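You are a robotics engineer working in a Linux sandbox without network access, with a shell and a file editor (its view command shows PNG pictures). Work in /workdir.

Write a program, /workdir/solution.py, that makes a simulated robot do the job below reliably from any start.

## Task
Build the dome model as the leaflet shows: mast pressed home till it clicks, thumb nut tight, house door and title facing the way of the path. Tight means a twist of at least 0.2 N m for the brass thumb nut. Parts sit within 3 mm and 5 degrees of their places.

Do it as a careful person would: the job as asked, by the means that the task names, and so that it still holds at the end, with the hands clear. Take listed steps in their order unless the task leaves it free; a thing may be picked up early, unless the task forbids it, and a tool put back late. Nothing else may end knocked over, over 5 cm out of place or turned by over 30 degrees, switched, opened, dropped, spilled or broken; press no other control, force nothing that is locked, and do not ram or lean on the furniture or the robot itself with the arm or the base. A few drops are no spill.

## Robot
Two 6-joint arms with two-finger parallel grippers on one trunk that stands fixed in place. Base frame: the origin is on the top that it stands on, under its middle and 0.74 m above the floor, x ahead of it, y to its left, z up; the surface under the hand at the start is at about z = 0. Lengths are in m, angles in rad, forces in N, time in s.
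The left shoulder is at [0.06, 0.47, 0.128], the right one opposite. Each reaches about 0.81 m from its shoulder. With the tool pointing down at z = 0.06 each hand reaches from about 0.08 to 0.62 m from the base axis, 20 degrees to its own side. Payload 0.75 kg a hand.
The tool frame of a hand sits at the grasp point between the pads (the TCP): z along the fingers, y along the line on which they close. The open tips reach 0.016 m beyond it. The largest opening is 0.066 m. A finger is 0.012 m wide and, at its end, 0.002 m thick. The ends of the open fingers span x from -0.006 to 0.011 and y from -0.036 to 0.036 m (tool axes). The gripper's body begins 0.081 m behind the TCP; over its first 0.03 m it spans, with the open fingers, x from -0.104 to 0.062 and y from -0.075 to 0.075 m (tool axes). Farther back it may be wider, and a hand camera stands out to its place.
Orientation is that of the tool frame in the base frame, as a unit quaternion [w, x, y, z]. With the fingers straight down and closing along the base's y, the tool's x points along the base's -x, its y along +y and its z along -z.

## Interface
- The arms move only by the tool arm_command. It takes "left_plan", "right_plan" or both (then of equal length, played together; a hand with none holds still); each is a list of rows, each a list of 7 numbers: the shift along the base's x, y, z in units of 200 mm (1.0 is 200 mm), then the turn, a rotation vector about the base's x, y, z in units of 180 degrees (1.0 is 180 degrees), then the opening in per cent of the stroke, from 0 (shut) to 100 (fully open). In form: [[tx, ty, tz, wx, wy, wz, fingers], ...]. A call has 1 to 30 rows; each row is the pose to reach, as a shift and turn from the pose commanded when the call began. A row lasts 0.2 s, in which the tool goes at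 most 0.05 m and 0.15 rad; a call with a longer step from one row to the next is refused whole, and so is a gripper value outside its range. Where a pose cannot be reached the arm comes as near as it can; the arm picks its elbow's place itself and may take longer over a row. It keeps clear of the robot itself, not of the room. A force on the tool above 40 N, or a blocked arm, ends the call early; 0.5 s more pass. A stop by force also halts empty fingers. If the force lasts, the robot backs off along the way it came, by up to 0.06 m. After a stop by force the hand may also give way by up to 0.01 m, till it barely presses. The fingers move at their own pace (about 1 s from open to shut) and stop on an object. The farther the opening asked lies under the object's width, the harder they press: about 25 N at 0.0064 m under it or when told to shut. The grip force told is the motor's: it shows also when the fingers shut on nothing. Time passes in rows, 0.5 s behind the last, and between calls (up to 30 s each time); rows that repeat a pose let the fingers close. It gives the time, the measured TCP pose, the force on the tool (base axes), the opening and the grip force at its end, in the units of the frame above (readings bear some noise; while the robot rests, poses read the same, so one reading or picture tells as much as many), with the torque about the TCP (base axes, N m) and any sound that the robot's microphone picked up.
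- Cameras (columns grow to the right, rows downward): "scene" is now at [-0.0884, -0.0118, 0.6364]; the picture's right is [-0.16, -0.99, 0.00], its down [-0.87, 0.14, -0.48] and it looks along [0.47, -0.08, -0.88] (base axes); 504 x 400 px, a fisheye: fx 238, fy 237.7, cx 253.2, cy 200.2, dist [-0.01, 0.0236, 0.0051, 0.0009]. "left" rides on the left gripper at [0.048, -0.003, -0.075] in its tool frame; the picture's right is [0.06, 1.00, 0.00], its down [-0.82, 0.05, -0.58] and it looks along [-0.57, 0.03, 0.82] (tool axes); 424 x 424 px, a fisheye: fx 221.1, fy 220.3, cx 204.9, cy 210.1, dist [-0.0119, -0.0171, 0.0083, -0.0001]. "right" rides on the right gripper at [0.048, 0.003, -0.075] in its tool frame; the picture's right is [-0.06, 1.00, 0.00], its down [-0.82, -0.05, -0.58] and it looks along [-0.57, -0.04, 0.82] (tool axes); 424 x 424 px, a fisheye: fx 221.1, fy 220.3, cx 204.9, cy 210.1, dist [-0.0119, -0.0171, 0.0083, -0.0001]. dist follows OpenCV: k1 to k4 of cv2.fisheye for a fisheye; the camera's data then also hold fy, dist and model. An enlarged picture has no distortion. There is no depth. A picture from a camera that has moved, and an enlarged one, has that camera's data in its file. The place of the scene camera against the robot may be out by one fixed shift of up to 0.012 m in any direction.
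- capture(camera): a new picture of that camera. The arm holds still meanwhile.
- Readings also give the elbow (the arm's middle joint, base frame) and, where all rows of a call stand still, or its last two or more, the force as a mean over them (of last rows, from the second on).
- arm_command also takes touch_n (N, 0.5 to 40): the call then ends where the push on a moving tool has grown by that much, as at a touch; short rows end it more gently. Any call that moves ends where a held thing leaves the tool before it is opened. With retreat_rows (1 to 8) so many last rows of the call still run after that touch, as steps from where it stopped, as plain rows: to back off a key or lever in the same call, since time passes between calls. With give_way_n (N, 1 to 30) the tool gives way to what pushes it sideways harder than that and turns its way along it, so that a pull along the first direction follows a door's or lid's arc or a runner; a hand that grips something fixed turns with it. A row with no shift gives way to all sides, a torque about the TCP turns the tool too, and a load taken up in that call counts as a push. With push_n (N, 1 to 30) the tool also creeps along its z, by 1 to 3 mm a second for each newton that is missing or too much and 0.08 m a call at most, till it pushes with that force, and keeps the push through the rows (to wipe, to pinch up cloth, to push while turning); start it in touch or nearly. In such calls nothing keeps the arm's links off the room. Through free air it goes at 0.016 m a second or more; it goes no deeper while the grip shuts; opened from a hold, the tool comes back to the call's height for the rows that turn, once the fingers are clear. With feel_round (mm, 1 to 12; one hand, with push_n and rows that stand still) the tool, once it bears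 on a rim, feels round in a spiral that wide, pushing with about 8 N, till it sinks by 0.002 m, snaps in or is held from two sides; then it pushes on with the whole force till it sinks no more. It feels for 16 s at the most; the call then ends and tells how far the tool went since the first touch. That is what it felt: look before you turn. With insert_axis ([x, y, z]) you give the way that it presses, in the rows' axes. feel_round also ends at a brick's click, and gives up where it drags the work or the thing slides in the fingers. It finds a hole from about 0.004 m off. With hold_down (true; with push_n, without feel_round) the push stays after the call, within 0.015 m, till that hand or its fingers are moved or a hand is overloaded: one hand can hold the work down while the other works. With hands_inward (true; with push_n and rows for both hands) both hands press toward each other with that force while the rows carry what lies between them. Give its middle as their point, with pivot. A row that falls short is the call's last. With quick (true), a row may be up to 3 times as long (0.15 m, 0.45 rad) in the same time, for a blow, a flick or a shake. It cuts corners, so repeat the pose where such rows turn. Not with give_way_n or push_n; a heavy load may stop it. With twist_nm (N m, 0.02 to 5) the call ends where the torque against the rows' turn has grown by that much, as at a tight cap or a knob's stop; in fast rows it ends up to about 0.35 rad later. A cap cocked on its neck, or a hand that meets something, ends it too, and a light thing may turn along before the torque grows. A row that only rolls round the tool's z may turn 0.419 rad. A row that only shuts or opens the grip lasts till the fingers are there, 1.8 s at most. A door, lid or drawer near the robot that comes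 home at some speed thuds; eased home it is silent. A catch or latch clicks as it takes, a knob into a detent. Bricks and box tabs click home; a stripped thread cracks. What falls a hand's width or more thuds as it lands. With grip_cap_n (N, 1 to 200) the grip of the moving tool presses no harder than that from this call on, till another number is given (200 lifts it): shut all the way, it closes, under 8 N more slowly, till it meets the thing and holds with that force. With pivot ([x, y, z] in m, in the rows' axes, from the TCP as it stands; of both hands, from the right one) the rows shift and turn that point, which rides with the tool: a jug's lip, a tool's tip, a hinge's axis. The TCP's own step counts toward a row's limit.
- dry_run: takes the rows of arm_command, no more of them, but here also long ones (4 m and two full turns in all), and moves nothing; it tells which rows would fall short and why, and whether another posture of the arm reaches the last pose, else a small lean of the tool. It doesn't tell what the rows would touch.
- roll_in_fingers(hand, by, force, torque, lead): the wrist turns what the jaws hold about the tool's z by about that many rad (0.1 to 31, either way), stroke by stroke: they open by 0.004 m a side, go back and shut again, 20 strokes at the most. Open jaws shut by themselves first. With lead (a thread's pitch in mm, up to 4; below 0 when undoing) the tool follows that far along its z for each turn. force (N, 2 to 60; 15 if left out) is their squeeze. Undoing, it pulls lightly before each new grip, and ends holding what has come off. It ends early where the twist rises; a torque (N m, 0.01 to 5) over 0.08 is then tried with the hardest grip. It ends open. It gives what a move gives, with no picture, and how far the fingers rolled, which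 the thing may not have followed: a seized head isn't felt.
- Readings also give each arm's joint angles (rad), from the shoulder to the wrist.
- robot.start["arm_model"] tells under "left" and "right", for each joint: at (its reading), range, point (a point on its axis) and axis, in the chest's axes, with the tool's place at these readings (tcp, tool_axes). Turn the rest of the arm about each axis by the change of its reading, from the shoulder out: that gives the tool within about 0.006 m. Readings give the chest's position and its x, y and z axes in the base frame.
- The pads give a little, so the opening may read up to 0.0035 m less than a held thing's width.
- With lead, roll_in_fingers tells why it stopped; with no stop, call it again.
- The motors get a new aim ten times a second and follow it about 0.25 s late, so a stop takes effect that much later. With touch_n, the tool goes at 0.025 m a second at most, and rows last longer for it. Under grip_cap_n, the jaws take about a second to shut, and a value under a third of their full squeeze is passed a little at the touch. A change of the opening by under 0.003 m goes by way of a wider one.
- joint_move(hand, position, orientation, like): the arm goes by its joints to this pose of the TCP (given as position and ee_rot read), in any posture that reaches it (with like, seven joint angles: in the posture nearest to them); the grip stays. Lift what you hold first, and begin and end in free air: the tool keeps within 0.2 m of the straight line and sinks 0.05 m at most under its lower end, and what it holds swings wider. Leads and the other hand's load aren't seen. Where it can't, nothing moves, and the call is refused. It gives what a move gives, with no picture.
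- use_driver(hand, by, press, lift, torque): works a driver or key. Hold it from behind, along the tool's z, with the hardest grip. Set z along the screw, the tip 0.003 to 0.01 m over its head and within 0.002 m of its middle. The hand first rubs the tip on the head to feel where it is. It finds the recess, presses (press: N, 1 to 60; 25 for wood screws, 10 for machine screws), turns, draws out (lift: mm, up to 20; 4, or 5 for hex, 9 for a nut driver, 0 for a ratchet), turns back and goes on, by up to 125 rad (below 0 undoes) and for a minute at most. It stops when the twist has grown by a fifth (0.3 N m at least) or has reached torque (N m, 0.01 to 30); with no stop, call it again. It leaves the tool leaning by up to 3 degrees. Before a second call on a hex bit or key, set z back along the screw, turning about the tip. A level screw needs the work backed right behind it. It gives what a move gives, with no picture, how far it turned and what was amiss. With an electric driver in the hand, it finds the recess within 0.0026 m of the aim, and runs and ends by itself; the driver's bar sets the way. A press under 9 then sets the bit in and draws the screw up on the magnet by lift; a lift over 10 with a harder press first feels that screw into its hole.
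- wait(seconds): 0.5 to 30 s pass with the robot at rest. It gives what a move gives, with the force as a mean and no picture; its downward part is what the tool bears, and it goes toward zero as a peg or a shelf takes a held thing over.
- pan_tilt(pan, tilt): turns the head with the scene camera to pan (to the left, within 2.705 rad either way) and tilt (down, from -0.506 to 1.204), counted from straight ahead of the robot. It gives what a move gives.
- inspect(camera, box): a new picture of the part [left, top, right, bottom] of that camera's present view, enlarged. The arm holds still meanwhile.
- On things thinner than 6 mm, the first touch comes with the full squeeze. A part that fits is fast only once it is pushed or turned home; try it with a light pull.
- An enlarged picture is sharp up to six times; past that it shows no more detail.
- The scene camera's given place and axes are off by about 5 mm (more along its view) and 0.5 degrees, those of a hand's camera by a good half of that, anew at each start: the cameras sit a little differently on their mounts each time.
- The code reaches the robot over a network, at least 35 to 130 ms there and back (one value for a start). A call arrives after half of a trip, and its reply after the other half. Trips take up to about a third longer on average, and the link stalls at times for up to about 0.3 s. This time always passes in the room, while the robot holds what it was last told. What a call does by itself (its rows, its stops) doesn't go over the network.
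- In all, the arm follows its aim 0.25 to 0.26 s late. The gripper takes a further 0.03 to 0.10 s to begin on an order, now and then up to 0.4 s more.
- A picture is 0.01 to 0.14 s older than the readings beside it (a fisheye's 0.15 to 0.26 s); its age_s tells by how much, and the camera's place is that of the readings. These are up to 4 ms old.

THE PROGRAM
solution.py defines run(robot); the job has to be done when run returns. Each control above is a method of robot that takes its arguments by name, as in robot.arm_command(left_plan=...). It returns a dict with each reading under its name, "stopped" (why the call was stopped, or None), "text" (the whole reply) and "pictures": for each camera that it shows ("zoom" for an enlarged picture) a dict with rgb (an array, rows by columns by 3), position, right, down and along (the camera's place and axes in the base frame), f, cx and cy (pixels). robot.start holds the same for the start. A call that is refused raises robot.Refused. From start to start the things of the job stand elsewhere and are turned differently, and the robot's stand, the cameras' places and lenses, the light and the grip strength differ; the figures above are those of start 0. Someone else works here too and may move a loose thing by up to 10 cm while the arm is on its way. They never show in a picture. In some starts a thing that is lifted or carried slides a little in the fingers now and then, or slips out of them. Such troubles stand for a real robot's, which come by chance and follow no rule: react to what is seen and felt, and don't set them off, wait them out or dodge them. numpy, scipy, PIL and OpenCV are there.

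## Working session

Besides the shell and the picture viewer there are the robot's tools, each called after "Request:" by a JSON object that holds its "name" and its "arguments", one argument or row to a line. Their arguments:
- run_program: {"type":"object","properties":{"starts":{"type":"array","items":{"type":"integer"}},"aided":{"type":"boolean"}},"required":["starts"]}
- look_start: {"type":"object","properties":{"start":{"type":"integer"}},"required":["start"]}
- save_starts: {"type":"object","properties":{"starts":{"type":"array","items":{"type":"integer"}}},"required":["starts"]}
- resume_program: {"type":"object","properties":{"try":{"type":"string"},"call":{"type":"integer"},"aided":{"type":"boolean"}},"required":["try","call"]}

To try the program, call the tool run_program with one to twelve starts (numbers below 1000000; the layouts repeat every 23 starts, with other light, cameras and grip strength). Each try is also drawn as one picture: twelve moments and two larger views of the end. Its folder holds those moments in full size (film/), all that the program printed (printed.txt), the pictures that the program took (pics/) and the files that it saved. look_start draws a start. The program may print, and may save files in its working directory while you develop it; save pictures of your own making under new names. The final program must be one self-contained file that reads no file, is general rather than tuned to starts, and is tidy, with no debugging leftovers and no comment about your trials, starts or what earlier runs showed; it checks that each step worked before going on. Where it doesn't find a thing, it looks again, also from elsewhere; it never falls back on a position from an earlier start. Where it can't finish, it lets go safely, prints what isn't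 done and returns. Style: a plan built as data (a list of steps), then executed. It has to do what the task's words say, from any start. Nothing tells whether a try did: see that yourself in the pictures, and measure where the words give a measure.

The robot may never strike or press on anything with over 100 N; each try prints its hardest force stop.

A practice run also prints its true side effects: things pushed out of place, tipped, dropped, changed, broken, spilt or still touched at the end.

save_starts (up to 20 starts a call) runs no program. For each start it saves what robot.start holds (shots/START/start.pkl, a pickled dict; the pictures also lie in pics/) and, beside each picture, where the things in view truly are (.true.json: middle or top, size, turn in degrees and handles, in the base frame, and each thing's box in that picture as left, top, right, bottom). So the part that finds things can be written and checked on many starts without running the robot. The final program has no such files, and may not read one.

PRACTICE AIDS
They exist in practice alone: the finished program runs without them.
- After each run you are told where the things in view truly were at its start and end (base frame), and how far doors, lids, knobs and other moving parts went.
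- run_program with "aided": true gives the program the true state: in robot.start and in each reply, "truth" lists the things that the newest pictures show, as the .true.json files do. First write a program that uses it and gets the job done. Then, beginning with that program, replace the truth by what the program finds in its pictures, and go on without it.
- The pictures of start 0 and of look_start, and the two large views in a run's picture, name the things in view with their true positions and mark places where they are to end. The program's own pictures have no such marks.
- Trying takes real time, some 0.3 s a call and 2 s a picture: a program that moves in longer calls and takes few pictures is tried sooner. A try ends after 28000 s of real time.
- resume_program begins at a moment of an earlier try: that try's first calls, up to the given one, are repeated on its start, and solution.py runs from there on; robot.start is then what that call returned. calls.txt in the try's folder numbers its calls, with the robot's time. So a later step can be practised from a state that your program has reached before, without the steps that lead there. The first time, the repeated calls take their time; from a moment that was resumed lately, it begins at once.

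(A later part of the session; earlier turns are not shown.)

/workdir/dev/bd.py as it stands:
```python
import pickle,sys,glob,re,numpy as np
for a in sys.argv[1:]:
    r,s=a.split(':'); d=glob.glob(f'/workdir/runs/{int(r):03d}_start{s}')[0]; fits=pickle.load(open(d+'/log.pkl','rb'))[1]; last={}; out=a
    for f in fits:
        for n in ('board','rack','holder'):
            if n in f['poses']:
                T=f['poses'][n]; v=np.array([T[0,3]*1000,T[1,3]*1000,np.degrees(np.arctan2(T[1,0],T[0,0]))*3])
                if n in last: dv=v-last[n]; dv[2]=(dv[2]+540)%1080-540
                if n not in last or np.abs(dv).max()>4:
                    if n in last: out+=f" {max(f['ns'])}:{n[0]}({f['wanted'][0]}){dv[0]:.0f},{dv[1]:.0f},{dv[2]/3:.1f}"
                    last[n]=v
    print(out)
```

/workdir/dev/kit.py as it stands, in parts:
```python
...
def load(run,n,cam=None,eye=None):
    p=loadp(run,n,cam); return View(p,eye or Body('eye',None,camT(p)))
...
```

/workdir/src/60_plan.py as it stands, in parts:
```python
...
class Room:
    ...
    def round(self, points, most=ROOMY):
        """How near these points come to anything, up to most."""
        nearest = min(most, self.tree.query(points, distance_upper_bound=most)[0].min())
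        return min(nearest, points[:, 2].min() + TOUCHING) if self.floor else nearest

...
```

```bash
cd /workdir && cat src/50_rig.py src/27_kinds.py dev/tr.py dev/debug.py dev/e6.py
```

```text
# ---------------------------------------------------------------- what is where

ON_TABLE, ROUGHLY, ASKEW = spread(1.5, 0.15, 0.04, 0.4), spread(6, 1.2, 1, 5), spread(4, 3, 12, 8)
LOOSE, SEATED, FAST = spread(2.5, 1.5, 1.5, 4), spread(0.7, 1.5, 1.5, 2.5), spread(0.1, 0.1, 0.15, 0.2)
IN_FINGERS = np.diag([2.5 * MM, 0.4 * MM, 2.5 * MM, 1.2 * DEG, 4 * DEG, 1.1 * DEG]) ** 2
STANDS = {BOARD: 20 * MM, RACK: 9 * MM, HOLDER: 9 * MM}
Sighting = collections.namedtuple("Sighting", "merit support score T")


class Thing(Body):
    """A body of a known kind.

    known: it has been found. fast: it can no longer be lifted. missed_at: where a close look has not shown it.
    """

    def __init__(self, name, kind, T=None, parent=None):
        super().__init__(name, kind.shape, T, parent)
        self.kind, self.known, self.fast, self.missed_at = kind, False, False, []

    @property
    def middle(self):
        return apply(self.world, self.kind.middle)

    def bears(self, point):
        """Whether the point lies over this thing."""
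        local, points = apply(inv(self.world), point), self.shape.points
        return ((local > points.min(0)) & (local < points.max(0)))[:2].all()

    def loosely(self, cov):
        """The covariance in its own axes of a spread that is meant about its middle, in upright axes."""
        return spread_about(pose(self.world[:3, :3].T, self.kind.middle), cov)

    def settle(self):
        """Lays a loose thing level where it is nearly so, and keeps it out of the table."""
        for up in (self.T[:3, :3] @ rest[2, :3] for rest in self.kind.rests):
            if angle_between(up, UP) < 5 * DEG:
                self.T = pose(swing(up, UP) @ self.T[:3, :3], self.middle) @ shift(*-self.kind.middle)
        self.T = shift(z=max(0, -apply(self.T, self.shape.points)[:, 2].min())) @ self.T


class Rig:
    """The robot, and what its cameras have told of the things round it."""

    def __init__(self, robot, things):
        self.robot, self.things = robot, things
        self.heard, self.views = [], []
        self.arms = [Arm(self, side) for side in ("left", "right")]
        self.camera = Camera(self, "scene")
        self.stand = Body("robot", Shape(stand_faces([arm.link.shoulder for arm in self.arms])))
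        for arm in self.arms:
            self.true_up_camera(arm)

    def call(self, name, **arguments):
        try:
            reply = getattr(self.robot, name)(**arguments)
        except self.robot.Refused as refusal:
            raise Trouble(f"{name} was refused: {refusal}") from refusal
        self.heard += [str(reply["heard"])] if reply.get("heard") else []
        if "left_position" in reply:
            for arm in self.arms:
                arm.read(reply)
        return reply

    def other(self, arm):
        return self.arms[arm is self.arms[0]]

    def holder_of(self, thing):
        return next((arm for arm in self.arms if arm.held is thing), None)

    def known(self):
        return [thing for thing in self.things if thing.known]

    def riders(self, thing):
        """The things that stand in or on this one."""
        return [other for other in self.things if thing in other.chain()[1:]]

    def scene(self):
        return self.known() + [body for arm in self.arms for body in (arm.hand, *arm.fingers.values())]

    def slack(self, thing):
        """How far a thing may be from where it was last seen."""
        if thing.kind in STANDS:
            return ON_TABLE
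        if self.holder_of(thing):
            return spread_about(inv(thing.T) @ shift(*PAD), IN_FINGERS)
        return FAST if thing.fast and thing.kind is MAST else SEATED if thing.parent else thing.loosely(LOOSE)

    def fit(self, views, wanted, free, needed, least=0.4, **options):
        """A fit that is kept only where it bears out the needed bodies; the hands that took part learn from it."""
        arms = [arm for arm in self.arms if any(arm.hand in body.chain() for body in wanted + [v.eye for v in views])]
        free = {**{arm.hand: arm.doubt() for arm in arms}, **free}
        before = [body.T for body in free]
        fit = Fit(views, wanted, free, self.scene(), **options)
        missed = [body for body in needed if fit.support(body) < least]
        trace_fit(self, fit, views, before, missed)
        if missed:
            for body, T in zip(free, before):
                body.T = T
        else:
            for arm in arms:
                arm.learn(fit.doubt(arm.hand))
        return missed

    def look(self, arm, needed, focus, also=()):
        """Looks with all three cameras and sets the poses right; it is trouble if a needed thing is not there."""
        views = [arm.camera.whole(), self.camera.close_up(focus), self.other(arm).camera.close_up(focus)]
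        self.views = views = [view for view in views if view]
        stands = [stand for stand in self.stands() if norm(stand.at - focus.mean(0)) < 0.35]
        wanted = list(dict.fromkeys([*needed, *also, *stands]))
        free = {thing: self.slack(thing) for thing in wanted}
        missed = (self.fit(views, wanted, free, needed, reaches=(14, 7, 4))
                  and self.fit(views, wanted, {thing: 6 * cov for thing, cov in free.items()}, needed, reaches=(36, 12, 4), tries=20))
        if missed == [arm.held]:
            believed = arm.held.T
            self.find_in_fingers(arm.held)
            missed = self.fit(views, wanted, free, needed, 0.5, reaches=(14, 7, 4))
            arm.held.T = believed if missed else arm.held.T
        if missed:
            missed[0].missed_at.append(missed[0].middle)
            raise Trouble(f"the {missed[0].name} is not where it was")
        if needed[0].kind in FRONTS and self.is_reversed(needed[0]):
            needed[0].T = needed[0].T @ turn_z(np.pi)
            raise Trouble(f"the {needed[0].name} faces the other way")

    def tones_on(self, view, T, points):
        """The tones that the view shows at points of a wall which faces toward -y at this pose, if it shows them."""
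        to_eye = inv(view.eye.world)
        tris = np.concatenate([apply(to_eye @ body.world, body.shape.tris) for body in self.scene() if body is not view.eye.parent])
        points = apply(to_eye @ T, points)
        pixels, free = view.project(points), first_hits(tris, unit(points))[0] > np.linalg.norm(points, axis=1) - 1.5 * MM
        shown = view.inside(pixels) & free & (unit(points) @ (to_eye @ T)[:3, 1] > 0.25)
        return tone(view.colours(pixels[shown])) if shown.mean() > 0.5 else None

    def is_reversed(self, thing):
        """Whether the newest views show the thing's front where its back should be, or the other way round."""
        (*patches, judge), votes = FRONTS[thing.kind], 0
        for view, (turn, sign) in itertools.product(self.views, ((0, 1), (np.pi, -1))):
            tones = [self.tones_on(view, thing.world @ turn_z(turn), patch) for patch in patches]
            if all(patch is not None for patch in tones):
                votes += sign * judge(*tones)
        return votes < 0

    def find_in_fingers(self, part):
        """Tries in the newest views whether a held part has swung or slid between the pads."""
        def tried(T):
            part.T = T
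            fit = Fit(self.views, [part], {part: self.slack(part)}, self.scene(), (14, 7, 4))
            return fit.support(part) ** 2 * fit.hit.sum(), part.T

        poses = [shift(*PAD + slid * UP) @ turn_y(angle * DEG) @ shift(*-PAD) @ part.T
                 for angle in range(-90, 91, 15) for slid in (0, 8 * MM)]
        part.T = max(map(tried, poses), key=FIRST)[1]

    def still_there(self, thing):
        """Checks with the scene camera that a thing is about where it was, unless a close look has just denied it."""
        if not thing.parent and any(norm(place - thing.middle) < MM for place in thing.missed_at):
            return False
        group, close = [thing] + self.riders(thing), self.camera.close_up(ball(thing.middle, 1.3 * thing.kind.radius))
        slack = self.slack(thing) if thing.parent else thing.loosely(4 * ON_TABLE if thing.kind in STANDS else ROUGHLY)
        return close and not self.fit([close], group, {thing: slack}, [thing], 0.6, reaches=(16, 8, 4))

    def true_up_camera(self, arm):
        """Finds how a hand's camera sits on its mount, from the fingers in its picture."""
        eye, tips = arm.camera.eye, Body("fingertips", T=shift(z=16 * MM), parent=arm.hand)
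        eye.attach(tips)
        Fit([arm.camera.lens], list(arm.fingers.values()), {tips: spread(3, 3, 0.8, 0.8)}, reaches=(20, 10, 5, 3), tries=12)
        eye.attach(arm.hand)

    def true_up_scene(self, board):
        """Sets the scene camera's pose so that the board lies flat on the table."""
        corners = apply(board.world, rectangle(130, 110, 0) * MM)
        views = [self.camera.close_up(ball(corner, 0.1)) for corner in corners]
        if self.fit(views, [board], {board: ROUGHLY}, [board], reaches=(12, 6, 3)):
            raise Trouble("the board is not seen clearly")
        flat = shift(*board.at[:2], STANDS[BOARD]) @ turn_z(heading(board.T[:, 0]))
        self.camera.eye.T, board.T = flat @ inv(board.T) @ self.camera.eye.T, flat

    def stands(self):
        return [thing for thing in self.known() if thing.kind in STANDS]

    def level_at(self, point, thing):
        if thing.kind in STANDS:
            return 0.0
        return next((STANDS[stand.kind] for stand in self.stands() if stand.bears(point)), 0.0)

    def covers(self, thing):
        """The triangles of known things that hide the thing or may be taken for it; flat ground is not among them."""
        covers = [np.zeros((0, 3, 3))]
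        for other in self.known():
            tris = apply(other.world, other.shape.tris)
            if thing.kind not in STANDS and (other.kind in STANDS or other.kind is LEAFLET):
                high = tris[..., 2].mean(1) > 0.7 * thing.kind.height + 0.02 * (other.kind in STANDS)
                tris = tris[high | (other.shape.paints == PAINT["orange"]).all(1)]
            covers.append(tris)
        return np.concatenate(covers)

    def sightings(self, thing, camera, view, doubt):
        """Searches the camera's whole view for the thing, and tries the likeliest places close up, one by one."""
        kind, group = thing.kind, [thing] + self.riders(thing)
        balance, covers = white_balance(view), self.covers(thing)

        def fitted(close, score, T, cov=doubt):
            thing.attach(None, T)
            fit = Fit([close], group, {thing: thing.loosely(cov)}, self.scene(), (20, 8, 4))
            support = fit.hit.sum() / (len(fit.hit) + 8)
            misses = sum(norm(place - thing.middle) < 20 * MM for place in thing.missed_at)
            return Sighting(support + 0.7 * score - 0.15 * misses, support, score, thing.T)

        search = Search(view, balance, group, covers)
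        rough = [max((found[0] for found in search.guesses(spot, self.level_at(spot, thing))), key=FIRST)
                 for spot in search.spots(7)]
        for _, T in sorted(rough, key=FIRST, reverse=True)[:4]:
            spot = apply(T, kind.middle)
            close = camera.close_up(ball(spot, 1.4 * kind.radius))
            if close:
                search = Search(close, balance * exposure(view, close), group, covers)
                best = max((fitted(close, *guess) for found in search.guesses(spot, self.level_at(spot, thing))
                            for guess in distinct(found, 6 // len(kind.lies))), key=FIRST)
                if kind.pinches and kind not in STANDS and best.support < 0.75 and best.score > 0.5:
                    askew = fitted(close, best.score, fitted(close, best.score, best.T, ASKEW).T, ASKEW)
                    best = askew if askew.support > best.support + 0.1 else best
                beside = [best.T @ shift(y=side * 34 * MM) for side in (1, -1) if kind is RACK]
                yield max([best] + [fitted(close, best.score, T) for T in beside], key=FIRST)

    def find(self, thing, camera, view, doubt=ROUGHLY):
        """Sets the thing, with what stands in it, where the camera shows it; tells whether it does."""
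        group, parent, best = [thing] + self.riders(thing), thing.parent, Sighting(0, 0, 0, thing.world)
        for member in group:
            member.known = False
        for seen in self.sightings(thing, camera, view, doubt):
            trace("find", thing.name, thing.middle / MM, round(heading(seen.T[:, 0]) / DEG), seen.T[2, :3], f'{seen.support:.2f}/{seen.score:.2f}')
            if seen.support > 0.55 and seen.score > 0.2 and seen.merit > 0.78:
                best = max(best, seen, key=FIRST)
            if best.merit > 1.1:
                break
        thing.attach(None if best.merit else parent, best.T)
        for member in group:
            member.known = best.merit > 0
        return thing.known


def distinct(found, count):
    """The first few of these scored poses that are turned differently."""
    kept = []
    for score, T in found:
        if len(kept) < count and all(norm(rotvec(inv(T) @ other)) > 0.3 for _, other in kept):
            kept.append((score, T))
    return kept


class Kind:
    """What is known of one kind of thing, in its own axes and in mm.

    keys: the paints to search for. ups: the directions that may point up when it lies at rest, the steadiest
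    first; leans: others in which it may be found. turns: how often it looks the same in one turn about z; flips: whether it does so
    upside down. pinches: the ways to hold it, best first, each a point, the closing direction and the width.
    marks: the points that must meet their places as it goes in, to within play; entry: how far above its seat that
    begins; drive: how much of that is left to be pressed or screwed. stand_off: from how far the fingers come to it.
    """

    def __init__(self, faces, keys, ups=(UP,), leans=(), turns=1, flips=False, pinches=(), marks=((0, 0, 0),), play=0.7,
                 entry=0, drive=0, stand_off=60):
        self.shape, self.keys, self.turns = Shape(faces), keys, turns
        points = self.shape.points
        low, high = points.min(0), points.max(0)
        self.middle = (low + high) / 2
        self.radius = np.linalg.norm(points - self.middle, axis=1).max()
        self.rests = [self._resting(up) for up in ups]
        self.lies = self.rests + [self._resting(up) for up in leans]
        self.height = max(apply(rest, points)[:, 2].max() for rest in self.rests)
        sides = [np.eye(4)] + [shift(z=high[2]) @ turn_x(np.pi)] * flips
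        self.likes = [turn_z(2 * np.pi * k / turns) @ side for k in range(turns) for side in sides]
        self.pinches = [(np.array(point) * MM, unit(axis), width * MM) for point, axis, width in pinches]
        self.marks, self.play, self.entry, self.drive = np.array(marks) * MM, play * MM, entry * MM, drive * MM
        self.stand_off = stand_off * MM

    def _resting(self, up):
        """The pose in which it lies on the level z = 0 with its middle over the origin."""
        T = turn_x(np.pi) if up[2] == -1 else pose(swing(up, UP))
        return shift(*-apply(T, self.middle)[:2], -apply(T, self.shape.points)[:, 2].min()) @ T

    def yaws(self, rest, step):
        """Turns about the upright, that many degrees apart, in which it looks different as it lies thus."""
        if self is LEAFLET:
            return np.arange(-24, 25, 4) * DEG
        return np.arange(0, 360 / (self.turns if abs(rest[2, 2]) > 0.99 else 1) - 1, step) * DEG

    def misfit(self, T):
        """The shift of its middle and the turn, likenesses apart, that it shows at this pose against the origin."""
        tilts = [angle_between((T @ like)[:3, 2], UP) for like in self.likes]
        turns = [norm(rotvec(T @ like)) for like in self.likes]
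        return apply(T, self.middle) - self.middle, min(tilts if self.turns > 8 else turns)


def leaflet_faces():
    return loft([apply(turn_y(32 * DEG), rectangle(1, 426, z)) for z in np.linspace(0, 302, 11)], "white")


BOARD = Kind(board_faces(), ["lawn", "sand"],
             pinches=[((*at, 9), axis, 20) for at in (RED_TREE_AT, *GREEN_TREES_AT) for axis in (X + Y, X - Y)]
             + [(R @ (RIB_RADIUS + 2, 0, 8), R @ Y, 14) for R in (rot(angle * DEG * UP) for angle in RIB_ANGLES)])
RACK = Kind(rack_faces(), ["pine", "burnt"])
HOLDER = Kind(holder_faces(), ["pine", "walnut"], pinches=[((0, y, 8.5), axis, 20.5) for y in (0, 60, 120) for axis in (X, Y)])
LEAFLET = Kind(leaflet_faces(), ["white"])
HOUSE = Kind(house_faces(), ["roof", "yellow"], (UP, X, -X, Y, -Y),
             pinches=[((0, 0, 21), X, 44), ((0, 0, 21), Y, 36)], marks=rectangle(44, 36, 0), entry=6)
MAST = Kind(mast_faces(), ["walnut"], (X, UP), turns=4, pinches=[((0, 0, z), X, 14) for z in (95, 65, 35)], entry=16, drive=3.5)
HUB = Kind(hub_faces(), ["orange"], (UP, -UP), turns=4, pinches=[((0, 0, 10), X, 56), ((0, 0, 10), X + Y, 56)], entry=38)
RIB = Kind(rib_faces(), ["ply"], (Y, -Y),
           pinches=[((x, 0, z), Y, 6) for x, z in ((-21, 90), (-41, 104), (-8, 60), (-62, 116), (0, 35))]
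           + [((-2, 0, 39), (1, 0, 0.16), 14), ((-46, 0, 106.5), (0.63, 0, 0.78), 14)],
           marks=[(0, 0, 0), (-82, 0, 118)], entry=13.5)
DISC = Kind(tube(26, 3.45, 0, 8, "white", bore="dark"), ["white"], turns=12, flips=True,
            pinches=[((0, 0, 4), X, 52)], entry=19.5)
NUT = Kind(nut_faces(), ["brass"], (UP, -UP, X), turns=12, pinches=[((0, 0, 9.5), X, 28)], entry=13, drive=6.5, stand_off=40)
RING = Kind(tube(90, 80, 0, 10, "teal", 64), ["teal"], turns=16, flips=True,
            pinches=[((85, 0, 5), X, 10)], marks=circle(85, 0, 4), play=1.5, entry=10)
TITLE = Kind(title_faces(), ["white", "navy"], (UP, Y, -Y),
             pinches=[*(((x, 0, 24), Y, 4) for x in (0, 17, -17)), ((0, 0, 20), X, 60)],
             marks=[(-30, 0, 0), (30, 0, 0)], entry=8)
RED_TREE, GREEN_TREE = (Kind(tree_faces(paint), [paint], (X, UP, -UP), [X - 0.8 * UP], turns=9,
                             pinches=[((0, 0, 51), Y, 35)], entry=13, drive=5)
                        for paint in ("red", "green"))


def patch(xs, y, zs):
    return np.array([(x, y, z) for x in xs for z in zs]) * MM


def door_shows(door, wall):
    """1 for a yellow wall with dark openings, -1 for a plain yellow wall, 0 for anything else."""
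    door, wall = np.median(door[:, 2]), np.median(wall[:, 2])
    return int(wall > 0.6) * (int(door < 0.45 * wall) - int(door > 0.8 * wall))


def print_shows(ground, letters):
    """1 for bright letters on a blue ground, else 0."""
    return int(np.median(ground[:, 2]) < -0.15 and np.percentile(letters[:, 0], 90) > np.median(ground[:, 0]) + 0.5)


FRONTS = {HOUSE: (patch((-11, -9, -7, 6, 9, 12), -18.6, (17, 19.5, 22)), patch((-18, -1, 18), -18.6, range(12, 29, 4)), door_shows),
          TITLE: (patch(range(-24, 25, 6), -2.1, (14, 20, 31)), patch(range(-20, 21), -2.1, (24, 26)), print_shows)}
"""tr.py RUN[:START] [from_call [to_call]] [-v]: condensed trace"""
import sys,re,glob
v='-v' in sys.argv; a=[x for x in sys.argv[1:] if x!='-v']; r,_,s=a[0].partition(':')
lo=int(a[1]) if len(a)>1 else 0; hi=int(a[2]) if len(a)>2 else 1e9
import numpy as np
def nums(x): return np.array(re.findall(r'-?\d+\.?\d*',x),float)
for d in sorted(glob.glob(f'/workdir/runs/{int(r):03d}_start{s or "*"}')):
  print('==',d.split('/')[-1]); n=0; out=''
  for l in open(d+'/trace.txt'):
    m=re.match(r'\[(\d+) (\d+)s\] +(.*)',l); t=m.group(3) if m else l.strip(); n=int(m.group(1)) if m else n
    if not lo<=n<=hi: continue
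    t=re.sub(r' +',' ',t).replace('[ ','['); w=t.split(' ')[0]
    if v: print(n,t[:230]); continue
    if w in('line','creep'):
        x=nums(re.search(r'\[(.*?)\]',t).group(1)).reshape(-1,3); e=np.linalg.norm(x,axis=1).max()
        if w=='line': out+=f' L{e:.1f}'+'T'*t.endswith('T'); cr=[]
        else: cr.append((float(t.split()[1]),e)); out=re.sub(r' C\S*$','',out)+f' C{cr[0][0]:.0f}>{cr[-1][0]:.1f}/{max(c[1] for c in cr):.1f}'
    elif w=='fit':
        sup=[float(x) for x in re.findall(r':(\d\.\d+)',t)]
        if 'MISSED' in t or min(sup[:1])<0.6: out+=f' F{n}'+('!' if 'MISSED' in t else '')+f'({sup[0]:.2f})'
    elif w=='find':
        if n>40 or float(t.split()[-1].split('/')[0])<0.6: out+=' {'+t.split('[')[0][5:]+t.split()[-1]+'}'
    elif w=='plan':
        p=re.findall(r"\((\d+), '(.)', \d+, (\d+)\)",t)
        if 'shut' not in out or 'check' in out or 'TROUBLE' in out: print(out); out=f'{n} '+t.split('[')[0][5:]+''.join(f'{b}{c}'+(f'@{a_} ' if i%2 and a_!='1' else '') for i,(a_,b,c) in enumerate(p))
    elif w=='shut': out+=' shut'+t.split()[-2]
    elif w=='near': pass
    elif w=='nut': x=nums(t); out+=f' N{x[2]:.1f}(h{np.hypot(*x[4:6]):.1f},{x[6]:.0f})'
    elif w=='wring': x=nums(t); out+=f' W{x[0]:.2f}:'+(','.join(f'{v:.0f}' for v in x[-9:]) if x[1:].max()>8 else f'{x[1:].max():.0f}')
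    elif w in('lowered','check'):
        x=nums(re.findall(r'\[([^\[\]]*)\]',t)[-1]); out+=f' {w[:5]}({np.hypot(*x[:2]):.1f},z{x[2]:.1f},{np.linalg.norm(x[3:]):.1f}d)'
    elif w=='leg':
        x=nums(t); out+=f' G{np.linalg.norm(x[:3]):.0f}'*int(np.linalg.norm(x[:3])>20)
    else: out+=f' |{n} '+t[:200].replace('>> arm_command ','')
  print(out)


import pickle, time, traceback
U=np.array([MM]*3+[DEG]*3); np.set_printoptions(precision=1,suppress=True,linewidth=200,sign=' ')
class Tap:
    """logs calls; keeps last reading"""
    me=None
    def __init__(s,robot): s._r=robot; s.start=robot.start; s.Refused=robot.Refused; s.n=0; s.log=[]; s.last=robot.start; s.fits=[]; Tap.me=s; s.t0=time.time(); s.out=open('trace.txt','w')
    def __getattr__(s,name):
        def f(**k):
            r=getattr(s._r,name)(**k); s.n+=1
            if 'left_position' in r: s.last=r
            for p in (r.get('pictures') or {}).values(): p['rgb']=np.ascontiguousarray(p['rgb']); PICN[p['rgb'].ctypes.data]=s.n
            odd=[l for l in r['text'].split('\n') if not l.startswith(('left_','right_','time:','chest','head pan','left joints','right joints'))] if 'left_position' in r else []
            if odd: trace('   >>',name,' | '.join(odd)[:400])
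            s.log.append((s.n,name,k,{a:b for a,b in r.items() if a!='pictures'}))
            return r
        return f
    def save(s,x=None): pickle.dump((s.log,s.fits,x),open('log.pkl','wb')); pickle.dump(s.start,open('start.pkl','wb'))
PICN={}
def trace(*a):
    t=Tap.me
    print(f'[{t.n} {t.last["time"]:.0f}s]' if t else '',*a,file=t.out if t else None,flush=True)
def trace_fit(rig,fit,views,before,missed):
    ns=[PICN.get(v.rgb.ctypes.data,0) for v in views]
    trace('  fit',ns,'MISSED' if missed else '',' '.join(f'{b.name}:{fit.support(b):.2f}' for b in fit.wanted),'|',' '.join(f'{b.name}{np.round(six_of(inv(T)@b.T)/U,1)}'.replace('  ',' ') for T,b in zip(before,fit.free) if (getattr(b,"kind",None) not in (RACK,HOLDER))))
    if Tap.me: Tap.me.fits.append(dict(ns=ns,eyes=[v.eye.world for v in views],wanted=[b.name for b in fit.wanted],poses={b.name:b.world for b in rig.known()},parents={b.name:(b.parent and b.parent.name,b.fast) for b in rig.things},scene_eye=rig.camera.eye.T,covs=[a.cov.copy() for a in rig.arms],grasps=[a.grasp and tuple(a.grasp) for a in rig.arms],hands=[(a.hand.T,a.gap,a.errors.copy(),a.q) for a in rig.arms],free={b.name:T for b,T in zip(fit.free,before)}))
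def guarded(robot,f):
    t=Tap(robot); b=Builder(t)
    try: f(b)
    except Exception: traceback.print_exc(file=t.out); print(traceback.format_exc().strip().split('\n')[-1])
    trace('real',round(time.time()-t.t0),'cpu',round(time.process_time())); t.save({n:(x.world,x.known) for n,x in b.things.items()})

def run(robot):
    guarded(robot,build)
```

```bash
cd /workdir && for s in 27 28 29; do python3 dev/tr.py 27:$s | awk '/^[0-9]+ nut/ || /nut/' | cut -c1-1500 | head -8; echo ----; done
```

```text
761 nut 4.31 r0r0@5 l0l0 L1.3 L1.5 L0.8 C18>-0.6/1.5 shut25.6 L3.2 L1.7T L1.0 C3>-0.3/1.3 lower(1.3,z-0.2,0.1d) check(1.1,z-0.3,0.6d)
813 nut 0.83 l0l0 L1.0 L6.7 L2.7 L1.8 L1.8 L1.3 C20>0.2/1.5 shut25.6 G24 L3.8 L4.3 L0.1 C16>7.1/1.3 lower(0.1,z7.1,0.2d) N7.0(h0.1,27) N7.0(h0.1,27) W0.13:4 N6.6(h2.5,26) L0.8 L2.7 L1.6 L1.2 C18>-0.3/1.6 shut25.6 N6.7(h0.6,27) W0.05:6 N5.9(h2.4,30) L2.8 L5.2 L0.3 C18>0.2/0.5 shut25.7 N5.8(h0.7,27) W0.06:0,0,2,0,4,9,3 N5.0(h1.7,29) L2.7 L2.6 L0.5 C18>0.3/1.6 shut25.6 N5.0(h0.1,26) W0.04:7 N4.1(h2.3,27) L2.4 L3.9 L0.3 C18>-0.0/1.0 shut25.8 N4.2(h0.8,25) W0.07:7 N3.3(h0.7,25) shut25.7 N3.4(h1.1,25) W0.07:5 N2.5(h0.7,26) L3.5 L3.3 L0.1 C16>-0.7/0.8 shut25.7 N2.5(h0.9,22) W0.09:2 N1.6(h1.7,24) shut25.9 N1.6(h1.3,24) W0.08:0,1,5,4,14,29,28,36,9 N0.9(h2.4,24) L3.1 L1.5 L0.4 C18>0.7/0.9 shut25.7 N1.1(h0.8,22) |1099 stopped in row 4 (left hand): the held thing left the tool; the commanded pose is now the measured one |1099 TROUBLE the left arm was stopped: stopped in row 4 (left hand): the held thing left the tool; the commanded pose is now the measured one
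1113 nut 1.02 l0l0 L4.2 L6.3 L0.8 C14>0.7/1.4 shut26.1 N1.0(h2.1,22) N0.9(h3.2,22) |1139 stopped in row 4 (left hand): the held thing left the tool; the commanded pose is now the measured one |1139 TROUBLE the left arm was stopped: stopped in row 4 (left hand): the held thing left the tool; the commanded pose is now the measured one
1153 nut 1.08 l1l0 L2.6 L5.7 L0.2 C19>-0.0/1.2 shut25.7 N0.7(h0.4,21) N0.7(h1.6,21) |1190 stopped in row 4 (left hand): the held thing left the tool; the commanded pose is now the measured one |1190 TROUBLE the left arm was stopped: stopped in row 4 (left hand): the held thing left the tool; the commanded pose is now the measured one
1204 nut 1.38 l1l0 L4.2 L1.4 L0.5 C18>-0.1/1.2 shut25.6 N0.7(h1.2,21) N0.7(h1.9,21) |1241 stopped in row 4 (left hand): the held thing left the tool; the commanded pose is now the measured one |1241 TROUBLE the left arm was stopped: stopped in row 4 (left hand): the held thing left the tool; the commanded pose is now the measured one
1255 nut 1.95 l1l0 L0.4 L4.4 L1.6 L0.6 C17>-0.0/1.4 shut25.6 N0.6(h1.4,21) N0.7(h2.0,21) |1294 stopped in row 5 (left hand): the held thing left the tool; the commanded pose is now the measured one |1294 TROUBLE the left arm was stopped: stopped in row 5 (left hand): the held thing left the tool; the commanded pose is now the measured one
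1308 nut inf  |1308 TROUBLE no grasp takes the nut to its place
1317 nut inf 
----
750 nut inf  |750 TROUBLE no grasp takes the nut to its place
760 nut inf 
766 nut 5.25 r0r0@2 l0l0
768 nut 4.44 r0r0@2 l0l0
768 nut inf 
768 nut inf 
774 nut 5.11 r0r0@2 l0l0
776 nut 4.48 r0r0@2 l0l0
----
737 nut inf  |737 TROUBLE no grasp takes the nut to its place
747 nut inf 
747 nut inf 
747 nut inf 
764 nut 4.87 r10r10@2 l0l0
764 nut inf 
764 nut inf 
764 nut inf 
----
```

```bash
cd /workdir && python3 dev/tr.py 27:28 745 | cut -c1-1600 | grep -v "nut inf *$" | grep -v '^[0-9]* nut [0-9.]* [rl0-9@ ]*$'; python3 dev/bd.py 27:28 | tail -12 | cut -c1-600
```

```text
== 027_start28
 check(0.8,z0.1,0.0d)
750 nut inf  |750 TROUBLE no grasp takes the nut to its place
776 nut inf  |776 slides [(np.float64(5.7), 'board', array([-16.6, 17.4, -0. ]), 'left'), (np.float64(6.1), 'board', array([-22.1, 23.1, -0. ]), 'left'), (np.float64(6.5), 'board', array([17.4, 16.6, 0. ]), 'left')] L3.3 L1.3 L0.7 C17>-0.7/0.9 shut19.9 L2.4 L4.7 L0.9 C17>0.0/1.7 shut26.2 L3.5 L2.3 C7>-1.8/2.4 lower(1.2,z-0.5,1.1d) check(1.4,z-0.4,0.6d)
866 nut 0.94 l0l0 L2.9 L2.6 L0.7 C17>-0.3/1.0 shut26.2 L2.7 L3.5 L0.5 C16>6.8/1.0 lower(0.1,z6.9,0.2d) N6.7(h0.4,26) N6.7(h0.5,26) W0.09:3 N6.2(h1.8,25) shut26.2 N6.3(h1.3,25) W0.08:4 N5.4(h1.6,23) L1.4 L6.1 L2.3 L1.3 C16>0.7/0.7 shut25.9 N5.5(h0.6,27) W0.06:7 N4.5(h2.1,26) L3.1 L2.3 L1.4 L1.5 C18>-0.5/1.6 shut25.5 N4.6(h0.3,24) W0.10:3 N3.7(h1.6,27) L2.3 L2.3 L0.4 C17>-0.7/1.0 shut25.9 N3.8(h0.2,22) W0.01:0,0,5,8,8,12,8,8 N2.8(h1.8,25) shut25.9 N2.9(h0.3,25) W0.07:6 N2.1(h1.8,25) shut25.9 N2.1(h1.0,25) W0.07:5 N1.2(h2.5,24) L1.9 L5.8 L0.4 C17>-0.2/1.1 shut25.5 N1.2(h0.2,22) W0.10:12,13,13,13,8,13,17,29,29 N0.6(h3.5,24) L3.5 L1.2 C21>-1.7/0.9 shut25.5 N0.7(h0.3,20) |1140 stopped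 in row 6 (left hand): the held thing left the tool; the commanded pose is now the measured one |1140 TROUBLE the left arm was stopped: stopped in row 6 (left hand): the held thing left the tool; the commanded pose is now the measured one
1155 nut 1.12 l0l0 L1.7 L2.3 L0.2 C19>-0.3/1.4 shut25.5 N0.4(h1.6,21) N0.4(h1.6,21) |1195 stopped in row 5 (left hand): the held thing left the tool; the commanded pose is now the measured one |1195 TROUBLE the left arm was stopped: stopped in row 5 (left hand): the held thing left the tool; the commanded pose is now the measured one
1209 nut 1.62 l1l0 L1.1 L4.0 L0.4 C17>0.4/0.9 shut26.2 N0.4(h0.5,22) N0.5(h0.6,22) |1251 stopped in row 1 (left hand): the held thing left the tool; the commanded pose is now the measured one |1251 TROUBLE the left arm was stopped: stopped in row 1 (left hand): the held thing left the tool; the commanded pose is now the measured one
1265 nut inf  |1265 TROUBLE no grasp takes the nut to its place
1274 nut 3.07 l1l0 L2.1 L1.9T L0.2 C16>0.7/1.0 shut26.2 N0.4(h1.1,22) N0.5(h0.6,22) |1316 stopped in row 4 (left hand): the held thing left the tool; the commanded pose is now the measured one |1316 TROUBLE the left arm was stopped: stopped in row 4 (left hand): the held thing left the tool; the commanded pose is now the measured one
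1330 nut inf  |1330 TROUBLE no grasp takes the nut to its place |1330 real 2821 cpu 175
27:28 804:b(board)-14,16,-0.5 1202:b(board)3,-4,-3.7 1258:b(board)6,-9,-2.4 1323:b(board)6,-7,-2.0
```

```bash
cd /workdir && python3 dev/tr.py 27:29 735 | cut -c1-1600 | grep -v "nut inf *$" | grep -v '^[0-9]* nut [0-9.]* [rl0-9@ ]*$'; python3 dev/bd.py 27:29 | tail -12 | cut -c1-600
```

```text
== 027_start29

737 nut inf  |737 TROUBLE no grasp takes the nut to its place
785 nut inf  |785 slides [(np.float64(6.1), 'board', array([-18.5, 15.3, -0. ]), 'left'), (np.float64(6.2), 'board', array([-24.6, 20.4, -0. ]), 'left'), (np.float64(inf), 'board', array([18.5, -15.3, 0. ]), 'right')] L0.9 L2.7 L1.5 L1.3 C16>0.3/0.7 shut19.9 L1.7 L1.4 L0.9 C17>0.0/0.8 shut26.0 L1.7 L6.5 L1.2 C2>-0.4/1.5 lower(1.3,z-0.2,0.9d) check(1.3,z-0.2,1.0d)
892 nut 1.5 l0l0 L1.2 L1.8 L0.8 C18>0.3/0.9 shut25.8 F920(0.59) L1.4 L3.9 L1.4 L0.6 C16>7.0/0.7 lower(0.4,z6.8,0.5d) N6.7(h0.8,25) N6.7(h0.8,25) W0.12:3 N6.4(h1.9,25) shut26.0 N6.5(h0.6,25) W0.03:6 N5.8(h1.3,22) L3.6 L2.8 L0.2 C17>0.2/0.9 shut25.8 N6.1(h0.4,27) W0.04:6 N5.2(h0.7,29) L1.8 L3.2 L0.5 C18>-0.5/1.1 shut26.0 N5.2(h0.3,25) W0.04:7 N4.3(h0.8,27) L2.2 L3.0 L1.1 C17>-1.1/1.7 shut25.8 N4.4(h0.2,24) W0.04:4 N3.5(h0.8,23) shut25.8 N3.5(h0.1,23) W0.03:7 N2.5(h2.3,23) L1.9 L3.4 L1.8 L1.0 C17>-0.8/1.0 shut25.8 N2.7(h0.1,22) W0.10:3 N1.8(h1.3,23) shut25.8 N1.9(h0.6,23) W0.05:6 N1.0(h2.1,23) L2.6 L3.8 L1.2 L1.1 C17>0.2/1.4 shut25.8 N1.0(h0.0,22) W0.06:0,19,31,28,25,12,21,27,39 N0.8(h1.4,23) shut25.8 N0.9(h1.0,23) |1177 stopped in row 5 (left hand): the held thing left the tool; the commanded pose is now the measured one |1177 TROUBLE the left arm was stopped: stopped in row 5 (left hand): the held thing left the tool; the commanded pose is now the measured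 one
1192 nut 1.11 l0l0 L1.9 L3.9 L1.4 L0.9 C16>0.8/0.8 shut25.5 N0.9(h0.4,22) N0.8(h1.0,22) |1225 stopped in row 4 (left hand): the held thing left the tool; the commanded pose is now the measured one |1225 TROUBLE the left arm was stopped: stopped in row 4 (left hand): the held thing left the tool; the commanded pose is now the measured one
1239 nut 1.47 l1l0 L4.0 L5.1 L0.9 C17>-1.6/1.2 shut25.5 N0.9(h0.6,18) N0.8(h1.2,19) |1268 stopped in row 6 (left hand): the held thing left the tool; the commanded pose is now the measured one |1268 TROUBLE the left arm was stopped: stopped in row 6 (left hand): the held thing left the tool; the commanded pose is now the measured one
1282 nut inf  |1282 TROUBLE no grasp takes the nut to its place
1291 nut inf  |1291 slides [(np.float64(3.6), 'board', array([17. , 16.9, 0. ]), 'left'), (np.float64(3.7), 'board', array([22.7, 22.5, 0. ]), 'left'), (np.float64(inf), 'board', array([16.9, -17. , 0.1]), 'right')] L3.2 L4.2 L0.5 C18>0.0/0.9 shut19.9 G23 G22 |1328 TROUBLE no grasp takes the nut to its place
1337 nut inf  |1337 slides [(np.float64(inf), 'board', array([16.9, -17.1, 0.1]), 'right'), (np.float64(inf), 'board', array([-17.1, -16.9, -0. ]), 'left'), (np.float64(inf), 'board', array([22.5, -22.7, 0.1]), 'right')]
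1337 nut inf  |1337 TROUBLE no grasp takes the nut to its place |1337 real 2765 cpu 188
27:29 814:b(board)-15,15,-0.7 1185:b(board)-12,8,-1.9 1275:b(board)9,-13,-2.8
```

```bash
cd /workdir && cat dev/lg.py dev/bd.py; python3 - <<'E'
import pickle,numpy as np,glob
np.set_printoptions(precision=2,suppress=True,linewidth=200)
d=glob.glob('runs/027_start28')[0]
log,fits,x=pickle.load(open(d+'/log.pkl','rb'))
for n,name,k,r in log:
    if (1100<=n<=1145 or 1178<=n<=1203) and name=='arm_command':
        p=k.get('left_plan')
        if p is None: continue
        p=np.array(p)
        b=[t for t in r.get('truth',[]) if 'board' in t.get('name','')]
        print(n,len(p),np.round(p[-1,:3]*200,1),round(p[-1,5]*np.pi,2),int(p[-1,6]),'q6',r['left_joint angles'][6],'gap',r['left_finger_gap'],'F',r['left_grip_force'],'M',r['left_moment'],'f',r['left_wrist_force'],'pos',np.round(np.array(r['left_position'])*1e3,1),(r['stopped'] or '')[:20],r.get('heard') or '')
E
```

```text
"""lg.py RUN:START from to side: joint log"""
import pickle,sys,glob,numpy as np
np.set_printoptions(precision=2,suppress=True,linewidth=200)
r,s=sys.argv[1].split(':'); d=glob.glob(f'/workdir/runs/{int(r):03d}_start{s}')[0]; log=pickle.load(open(d+'/log.pkl','rb'))[0]; side=sys.argv[4]
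for n,name,k,rep in log:
    if int(sys.argv[2])<=n<=int(sys.argv[3]) and 'left_position' in rep:
        p=k.get(side+'_plan'); print(n,name[:5],len(p) if p else '',np.array(p[-1])*[200,200,200,180,180,180,1] if p else '',np.array(rep[side+'_joint angles'])[[0,1,3,4,5,6]],np.array(rep[side+'_position'])*1000,rep[side+'_wrist_force'],rep[side+'_finger_gap'])
import pickle,sys,glob,re,numpy as np
for a in sys.argv[1:]:
    r,s=a.split(':'); d=glob.glob(f'/workdir/runs/{int(r):03d}_start{s}')[0]; fits=pickle.load(open(d+'/log.pkl','rb'))[1]; last={}; out=a
    for f in fits:
        for n in ('board','rack','holder'):
            if n in f['poses']:
                T=f['poses'][n]; v=np.array([T[0,3]*1000,T[1,3]*1000,np.degrees(np.arctan2(T[1,0],T[0,0]))*3])
                if n in last: dv=v-last[n]; dv[2]=(dv[2]+540)%1080-540
                if n not in last or np.abs(dv).max()>4:
                    if n in last: out+=f" {max(f['ns'])}:{n[0]}({f['wanted'][0]}){dv[0]:.0f},{dv[1]:.0f},{dv[2]/3:.1f}"
                    last[n]=v
    print(out)
1100 7 [ 0.  -0.  -0.2] -1.2 0 q6 0.211 gap 0.0255 F 26.9 M [-0.09, -0.1, 0.1] f [1.1, 0.3, -0.2] pos [310.   35.8 179.4]  
1101 7 [ 0.  -0.  -0.2] -1.2 0 q6 -0.991 gap 0.0255 F 26.8 M [0.11, -0.08, 0.17] f [1.9, -5.1, 0.3] pos [310.2  35.9 179.6]  
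1102 5 [ 0. -0. -0.] -0.12 0 q6 -1.11 gap 0.0255 F 26.7 M [0.05, -0.12, 0.19] f [1.8, -4.0, 0.5] pos [310.2  35.9 179.6]  
1103 5 [ 0. -0. -0.] -0.12 0 q6 -1.227 gap 0.0255 F 26.9 M [0.08, -0.14, 0.22] f [2.3, -4.3, -0.2] pos [310.3  35.8 179.7]  
1104 5 [ 0. -0. -0.] -0.12 0 q6 -1.351 gap 0.0255 F 27.7 M [-0.03, -0.22, 0.23] f [1.9, -3.0, -0.9] pos [310.4  35.9 179.7]  
1105 5 [ 0. -0. -0.] -0.12 0 q6 -1.47 gap 0.0259 F 27.0 M [-0.12, -0.23, 0.23] f [0.2, -0.6, -0.2] pos [310.6  36.2 180. ]  
1106 5 [ 0. -0. -0.] -0.12 0 q6 -1.59 gap 0.0262 F 27.2 M [-0.04, -0.09, 0.23] f [1.0, -0.7, -0.5] pos [311.8  37.  179.9]  
1107 5 [ 0. -0. -0.] -0.12 0 q6 -1.716 gap 0.0255 F 26.8 M [-0.04, -0.09, 0.18] f [5.0, -6.0, 0.4] pos [313.4  37.2 179.7]  
1108 5 [ 0. -0. -0.] -0.12 0 q6 -1.827 gap 0.0252 F 27.4 M [0.07, 0.0, 0.23] f [6.8, -7.4, 1.4] pos [314.4  37.6 179.9]  
1109 5 [ 0. -0. -0.] -0.12 0 q6 -1.946 gap 0.0248 F 27.0 M [0.08, -0.06, 0.27] f [4.8, -5.9, 0.0] pos [315.8  37.6 180.1]  
1110 5 [ 0. -0. -0.] -0.12 0 q6 -2.068 gap 0.0248 F 27.2 M [-0.07, -0.18, 0.39] f [1.8, -1.6, 0.9] pos [314.6  37.7 179.8]  
1111 5 [ 0. -0. -0.] -0.12 0 q6 -2.185 gap 0.0248 F 27.3 M [0.0, -0.15, 0.39] f [2.5, -3.3, 0.6] pos [314.1  37.6 179.8]  
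1112 3 [0. 0. 0.] 0.0 60 q6 -2.196 gap 0.0395 F 0.0 M [-0.06, -0.06, 0.07] f [0.7, -0.3, -2.6] pos [310.2  37.1 180.1]  
1113 11 [0. 0. 0.] 2.51 60 q6 0.316 gap 0.0395 F 0.1 M [-0.01, -0.07, -0.07] f [-0.9, 1.5, -2.7] pos [310.1  37.1 181.4]  
1114 11 [0. 0. 0.] 2.51 60 q6 2.84 gap 0.0395 F 0.1 M [0.04, 0.01, -0.08] f [3.4, -5.0, 1.9] pos [309.9  35.6 181.6]  
1115 5 [0. 0. 0.] -0.25 60 q6 2.606 gap 0.0395 F 0.0 M [-0.02, 0.06, 0.1] f [1.5, -1.4, 0.6] pos [309.7  35.8 181.7]  
1119 8 [ 0.7 -2.  30.4] 0.0 60 q6 2.583 gap 0.0395 F 0.1 M [-0.07, 0.05, 0.05] f [-3.3, 8.8, -4.1] pos [309.7  34.6 218.5]  
1123 3 [-2.8  3.5 -5.1] 0.02 60 q6 2.606 gap 0.0395 F 0.1 M [0.05, 0.07, -0.06] f [5.0, -9.2, 2.9] pos [310.   35.9 204.8]  
1127 9 [-2.8  1.8 -2.7] 0.0 60 q6 2.613 gap 0.0395 F 0.2 M [0.12, 0.02, -0.07] f [5.1, -9.4, 2.9] pos [307.   38.9 201.5]  
1128 1 [ 0.1 -0.4 -3. ] -0.0 60 q6 2.615 gap 0.0395 F 0.1 M [0.04, 0.0, -0.03] f [5.3, -8.9, 2.5] pos [307.2  38.3 199.8]  
1129 1 [ 0.  -0.3 -3. ] -0.0 60 q6 2.616 gap 0.0395 F 0.0 M [0.04, -0.01, -0.11] f [5.1, -9.0, 2.9] pos [306.5  37.8 196.5]  
1130 1 [ 0.4 -0.  -3. ] -0.0 60 q6 2.616 gap 0.0395 F 0.1 M [0.07, -0.01, -0.06] f [4.7, -8.6, 2.6] pos [306.5  38.2 192.5]  
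1131 1 [ 0.4 -0.2 -3. ] -0.0 60 q6 2.616 gap 0.0395 F 0.1 M [0.06, 0.0, -0.04] f [4.7, -8.0, 2.0] pos [306.8  37.8 191. ]  
1132 1 [ 0.2 -0.  -3. ] -0.0 60 q6 2.618 gap 0.0395 F 0.1 M [0.05, 0.0, -0.08] f [5.8, -9.4, 2.1] pos [306.6  38.1 187. ]  
1133 1 [ 0.4 -0.2 -3. ] -0.0 60 q6 2.618 gap 0.0395 F 0.1 M [0.08, 0.01, -0.07] f [4.7, -8.8, 1.6] pos [306.6  38.  184.4]  
1134 1 [ 0.4 -0.1 -3. ] -0.0 60 q6 2.618 gap 0.0395 F 0.0 M [0.11, 0.01, -0.05] f [4.2, -6.0, 1.8] pos [307.   37.2 183.4]  
1135 1 [ 0.2  0.3 -3. ] -0.0 60 q6 2.618 gap 0.0395 F 0.1 M [0.1, -0.02, -0.06] f [4.8, -8.4, 2.0] pos [306.6  37.7 177.4]  
1136 3 [0. 0. 0.] 0.0 0 q6 2.618 gap 0.0255 F 26.8 M [0.04, 0.02, -0.04] f [3.9, -6.8, -0.5] pos [307.   38.  177.5]  
1140 7 [ 0.  -0.  -0.2] -1.19 0 q6 1.433 gap 0.0 F 21.3 M [-0.06, -0.07, -0.03] f [-2.0, 2.4, -1.2] pos [290.   30.4 177.6] stopped in row 6 (le 
1141 3 [0. 0. 0.] 0.0 21 q6 1.433 gap 0.014 F 0.0 M [-0.05, 0.03, 0.0] f [-2.1, 4.0, -1.4] pos [289.6  30.5 177.7]  
1142 10 [ 1.7 -2.8 41.4] 0.0 21 q6 1.426 gap 0.014 F 0.1 M [-0.03, 0.01, 0.07] f [-5.1, 9.3, -3.9] pos [290.   29.1 221.2]  
1143 6 [ 76.6 132.2  27.8] -0.67 100 q6 0.426 gap 0.0661 F 0.0 M [0.06, 0.0, 0.08] f [5.8, -6.4, 2.6] pos [369.1 156.7 242.7]  
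1144 11 [-12.7 200.4  28. ] -1.03 100 q6 -1.262 gap 0.0661 F 0.0 M [0.07, 0.01, 0.07] f [4.7, -1.6, 2.8] pos [359.7 360.3 279.3]  
1145 6 [-26.4  34.7  -9.1] -0.24 100 q6 -1.775 gap 0.0661 F 0.0 M [0.02, 0.04, 0.08] f [3.8, -1.2, 2.2] pos [330.6 394.8 270.6]  
1178 5 [0. 0. 0.] -0.12 0 q6 1.414 gap 0.0255 F 26.9 M [0.01, 0.0, 0.28] f [3.6, -6.4, -0.2] pos [306.   38.1 179. ]  
1182 5 [ 0. -0. -0.] -0.12 0 q6 1.293 gap 0.0259 F 26.8 M [0.01, 0.0, 0.29] f [4.1, -8.8, 1.9] pos [304.5  38.  179. ]  
1183 5 [ 0. -0. -0.] -0.12 0 q6 1.169 gap 0.0252 F 26.8 M [-0.25, 0.01, 0.14] f [-1.2, -0.9, -0.7] pos [302.9  38.  179. ]  
1184 5 [ 0. -0. -0.] -0.12 0 q6 1.045 gap 0.0252 F 26.7 M [-0.18, -0.07, 0.24] f [-3.1, 2.3, -0.2] pos [301.2  38.4 178.9]  
1185 5 [ 0. -0. -0.] -0.12 0 q6 0.935 gap 0.0245 F 27.0 M [-0.1, 0.05, 0.38] f [-0.2, -2.4, 1.1] pos [300.9  39.1 179.2]  
1186 5 [ 0. -0. -0.] -0.12 0 q6 0.815 gap 0.0245 F 27.3 M [-0.08, -0.06, 0.48] f [-1.6, -1.9, 0.8] pos [300.8  39.8 179.3]  
1187 5 [ 0. -0. -0.] -0.12 0 q6 0.695 gap 0.0245 F 27.1 M [-0.03, -0.04, 0.52] f [-1.4, -1.7, 0.3] pos [301.3  40.4 179.1]  
1188 5 [ 0. -0. -0.] -0.12 0 q6 0.571 gap 0.0238 F 26.7 M [-0.08, 0.0, 0.25] f [-0.7, 0.1, 0.2] pos [301.7  41.7 179.2]  
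1189 5 [ 0. -0. -0.] -0.12 0 q6 0.45 gap 0.0227 F 27.0 M [-0.03, 0.04, 0.27] f [-5.6, 8.8, 1.4] pos [301.6  42.3 179.2]  
1190 5 [ 0. -0. -0.] -0.12 0 q6 0.335 gap 0.022 F 27.2 M [0.03, 0.02, 0.44] f [-4.4, 8.2, -1.0] pos [302.7  42.4 179.4]  
1191 5 [ 0. -0. -0.] -0.12 0 q6 0.204 gap 0.0196 F 27.3 M [-0.17, -0.07, 0.12] f [-3.3, 8.4, -3.0] pos [303.5  43.5 179.7]  
1192 5 [ 0. -0. -0.] -0.12 0 q6 0.087 gap 0.0178 F 26.9 M [0.16, 0.01, 0.28] f [-1.8, 3.8, 0.1] pos [304.7  44.3 179.4]  
1193 5 [ 0. -0. -0.] -0.12 0 q6 -0.04 gap 0.0154 F 26.6 M [0.08, 0.05, 0.01] f [-0.4, 5.1, -0.2] pos [305.8  45.3 179.8]  
1194 5 [ 0. -0. -0.] -0.12 0 q6 -0.161 gap 0.0126 F 27.2 M [0.18, 0.07, 0.13] f [0.1, 2.7, 1.4] pos [307.6  46.4 179.7]  
1195 5 [ 0. -0. -0.] -0.12 0 q6 -0.283 gap 0.0 F 20.9 M [-0.06, -0.02, 0.02] f [-1.4, 4.8, -2.0] pos [308.8  47.7 181. ] stopped in row 5 (le 
1196 3 [0. 0. 0.] 0.0 21 q6 -0.283 gap 0.014 F 0.1 M [-0.09, -0.01, 0.0] f [-3.0, 3.3, -1.8] pos [308.7  47.9 181.1]  
1197 10 [ 1.4 -3.7 41.5] 0.0 21 q6 -0.297 gap 0.014 F 0.0 M [-0.04, 0.0, 0.04] f [-4.3, 7.5, -4.3] pos [310.3  43.8 224.2]  
1198 11 [ 53.1 300.8  45.6] -0.32 100 q6 -1.433 gap 0.0658 F 0.1 M [0.09, 0.02, 0.05] f [4.9, -0.7, 2.5] pos [365.  344.2 272.6]  
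1199 6 [-32.1  50.8  -2.5] -0.04 100 q6 -1.772 gap 0.0658 F 0.1 M [0.06, 0.09, 0.05] f [4.0, -0.8, 2.2] pos [332.4 395.  271.7]  
```

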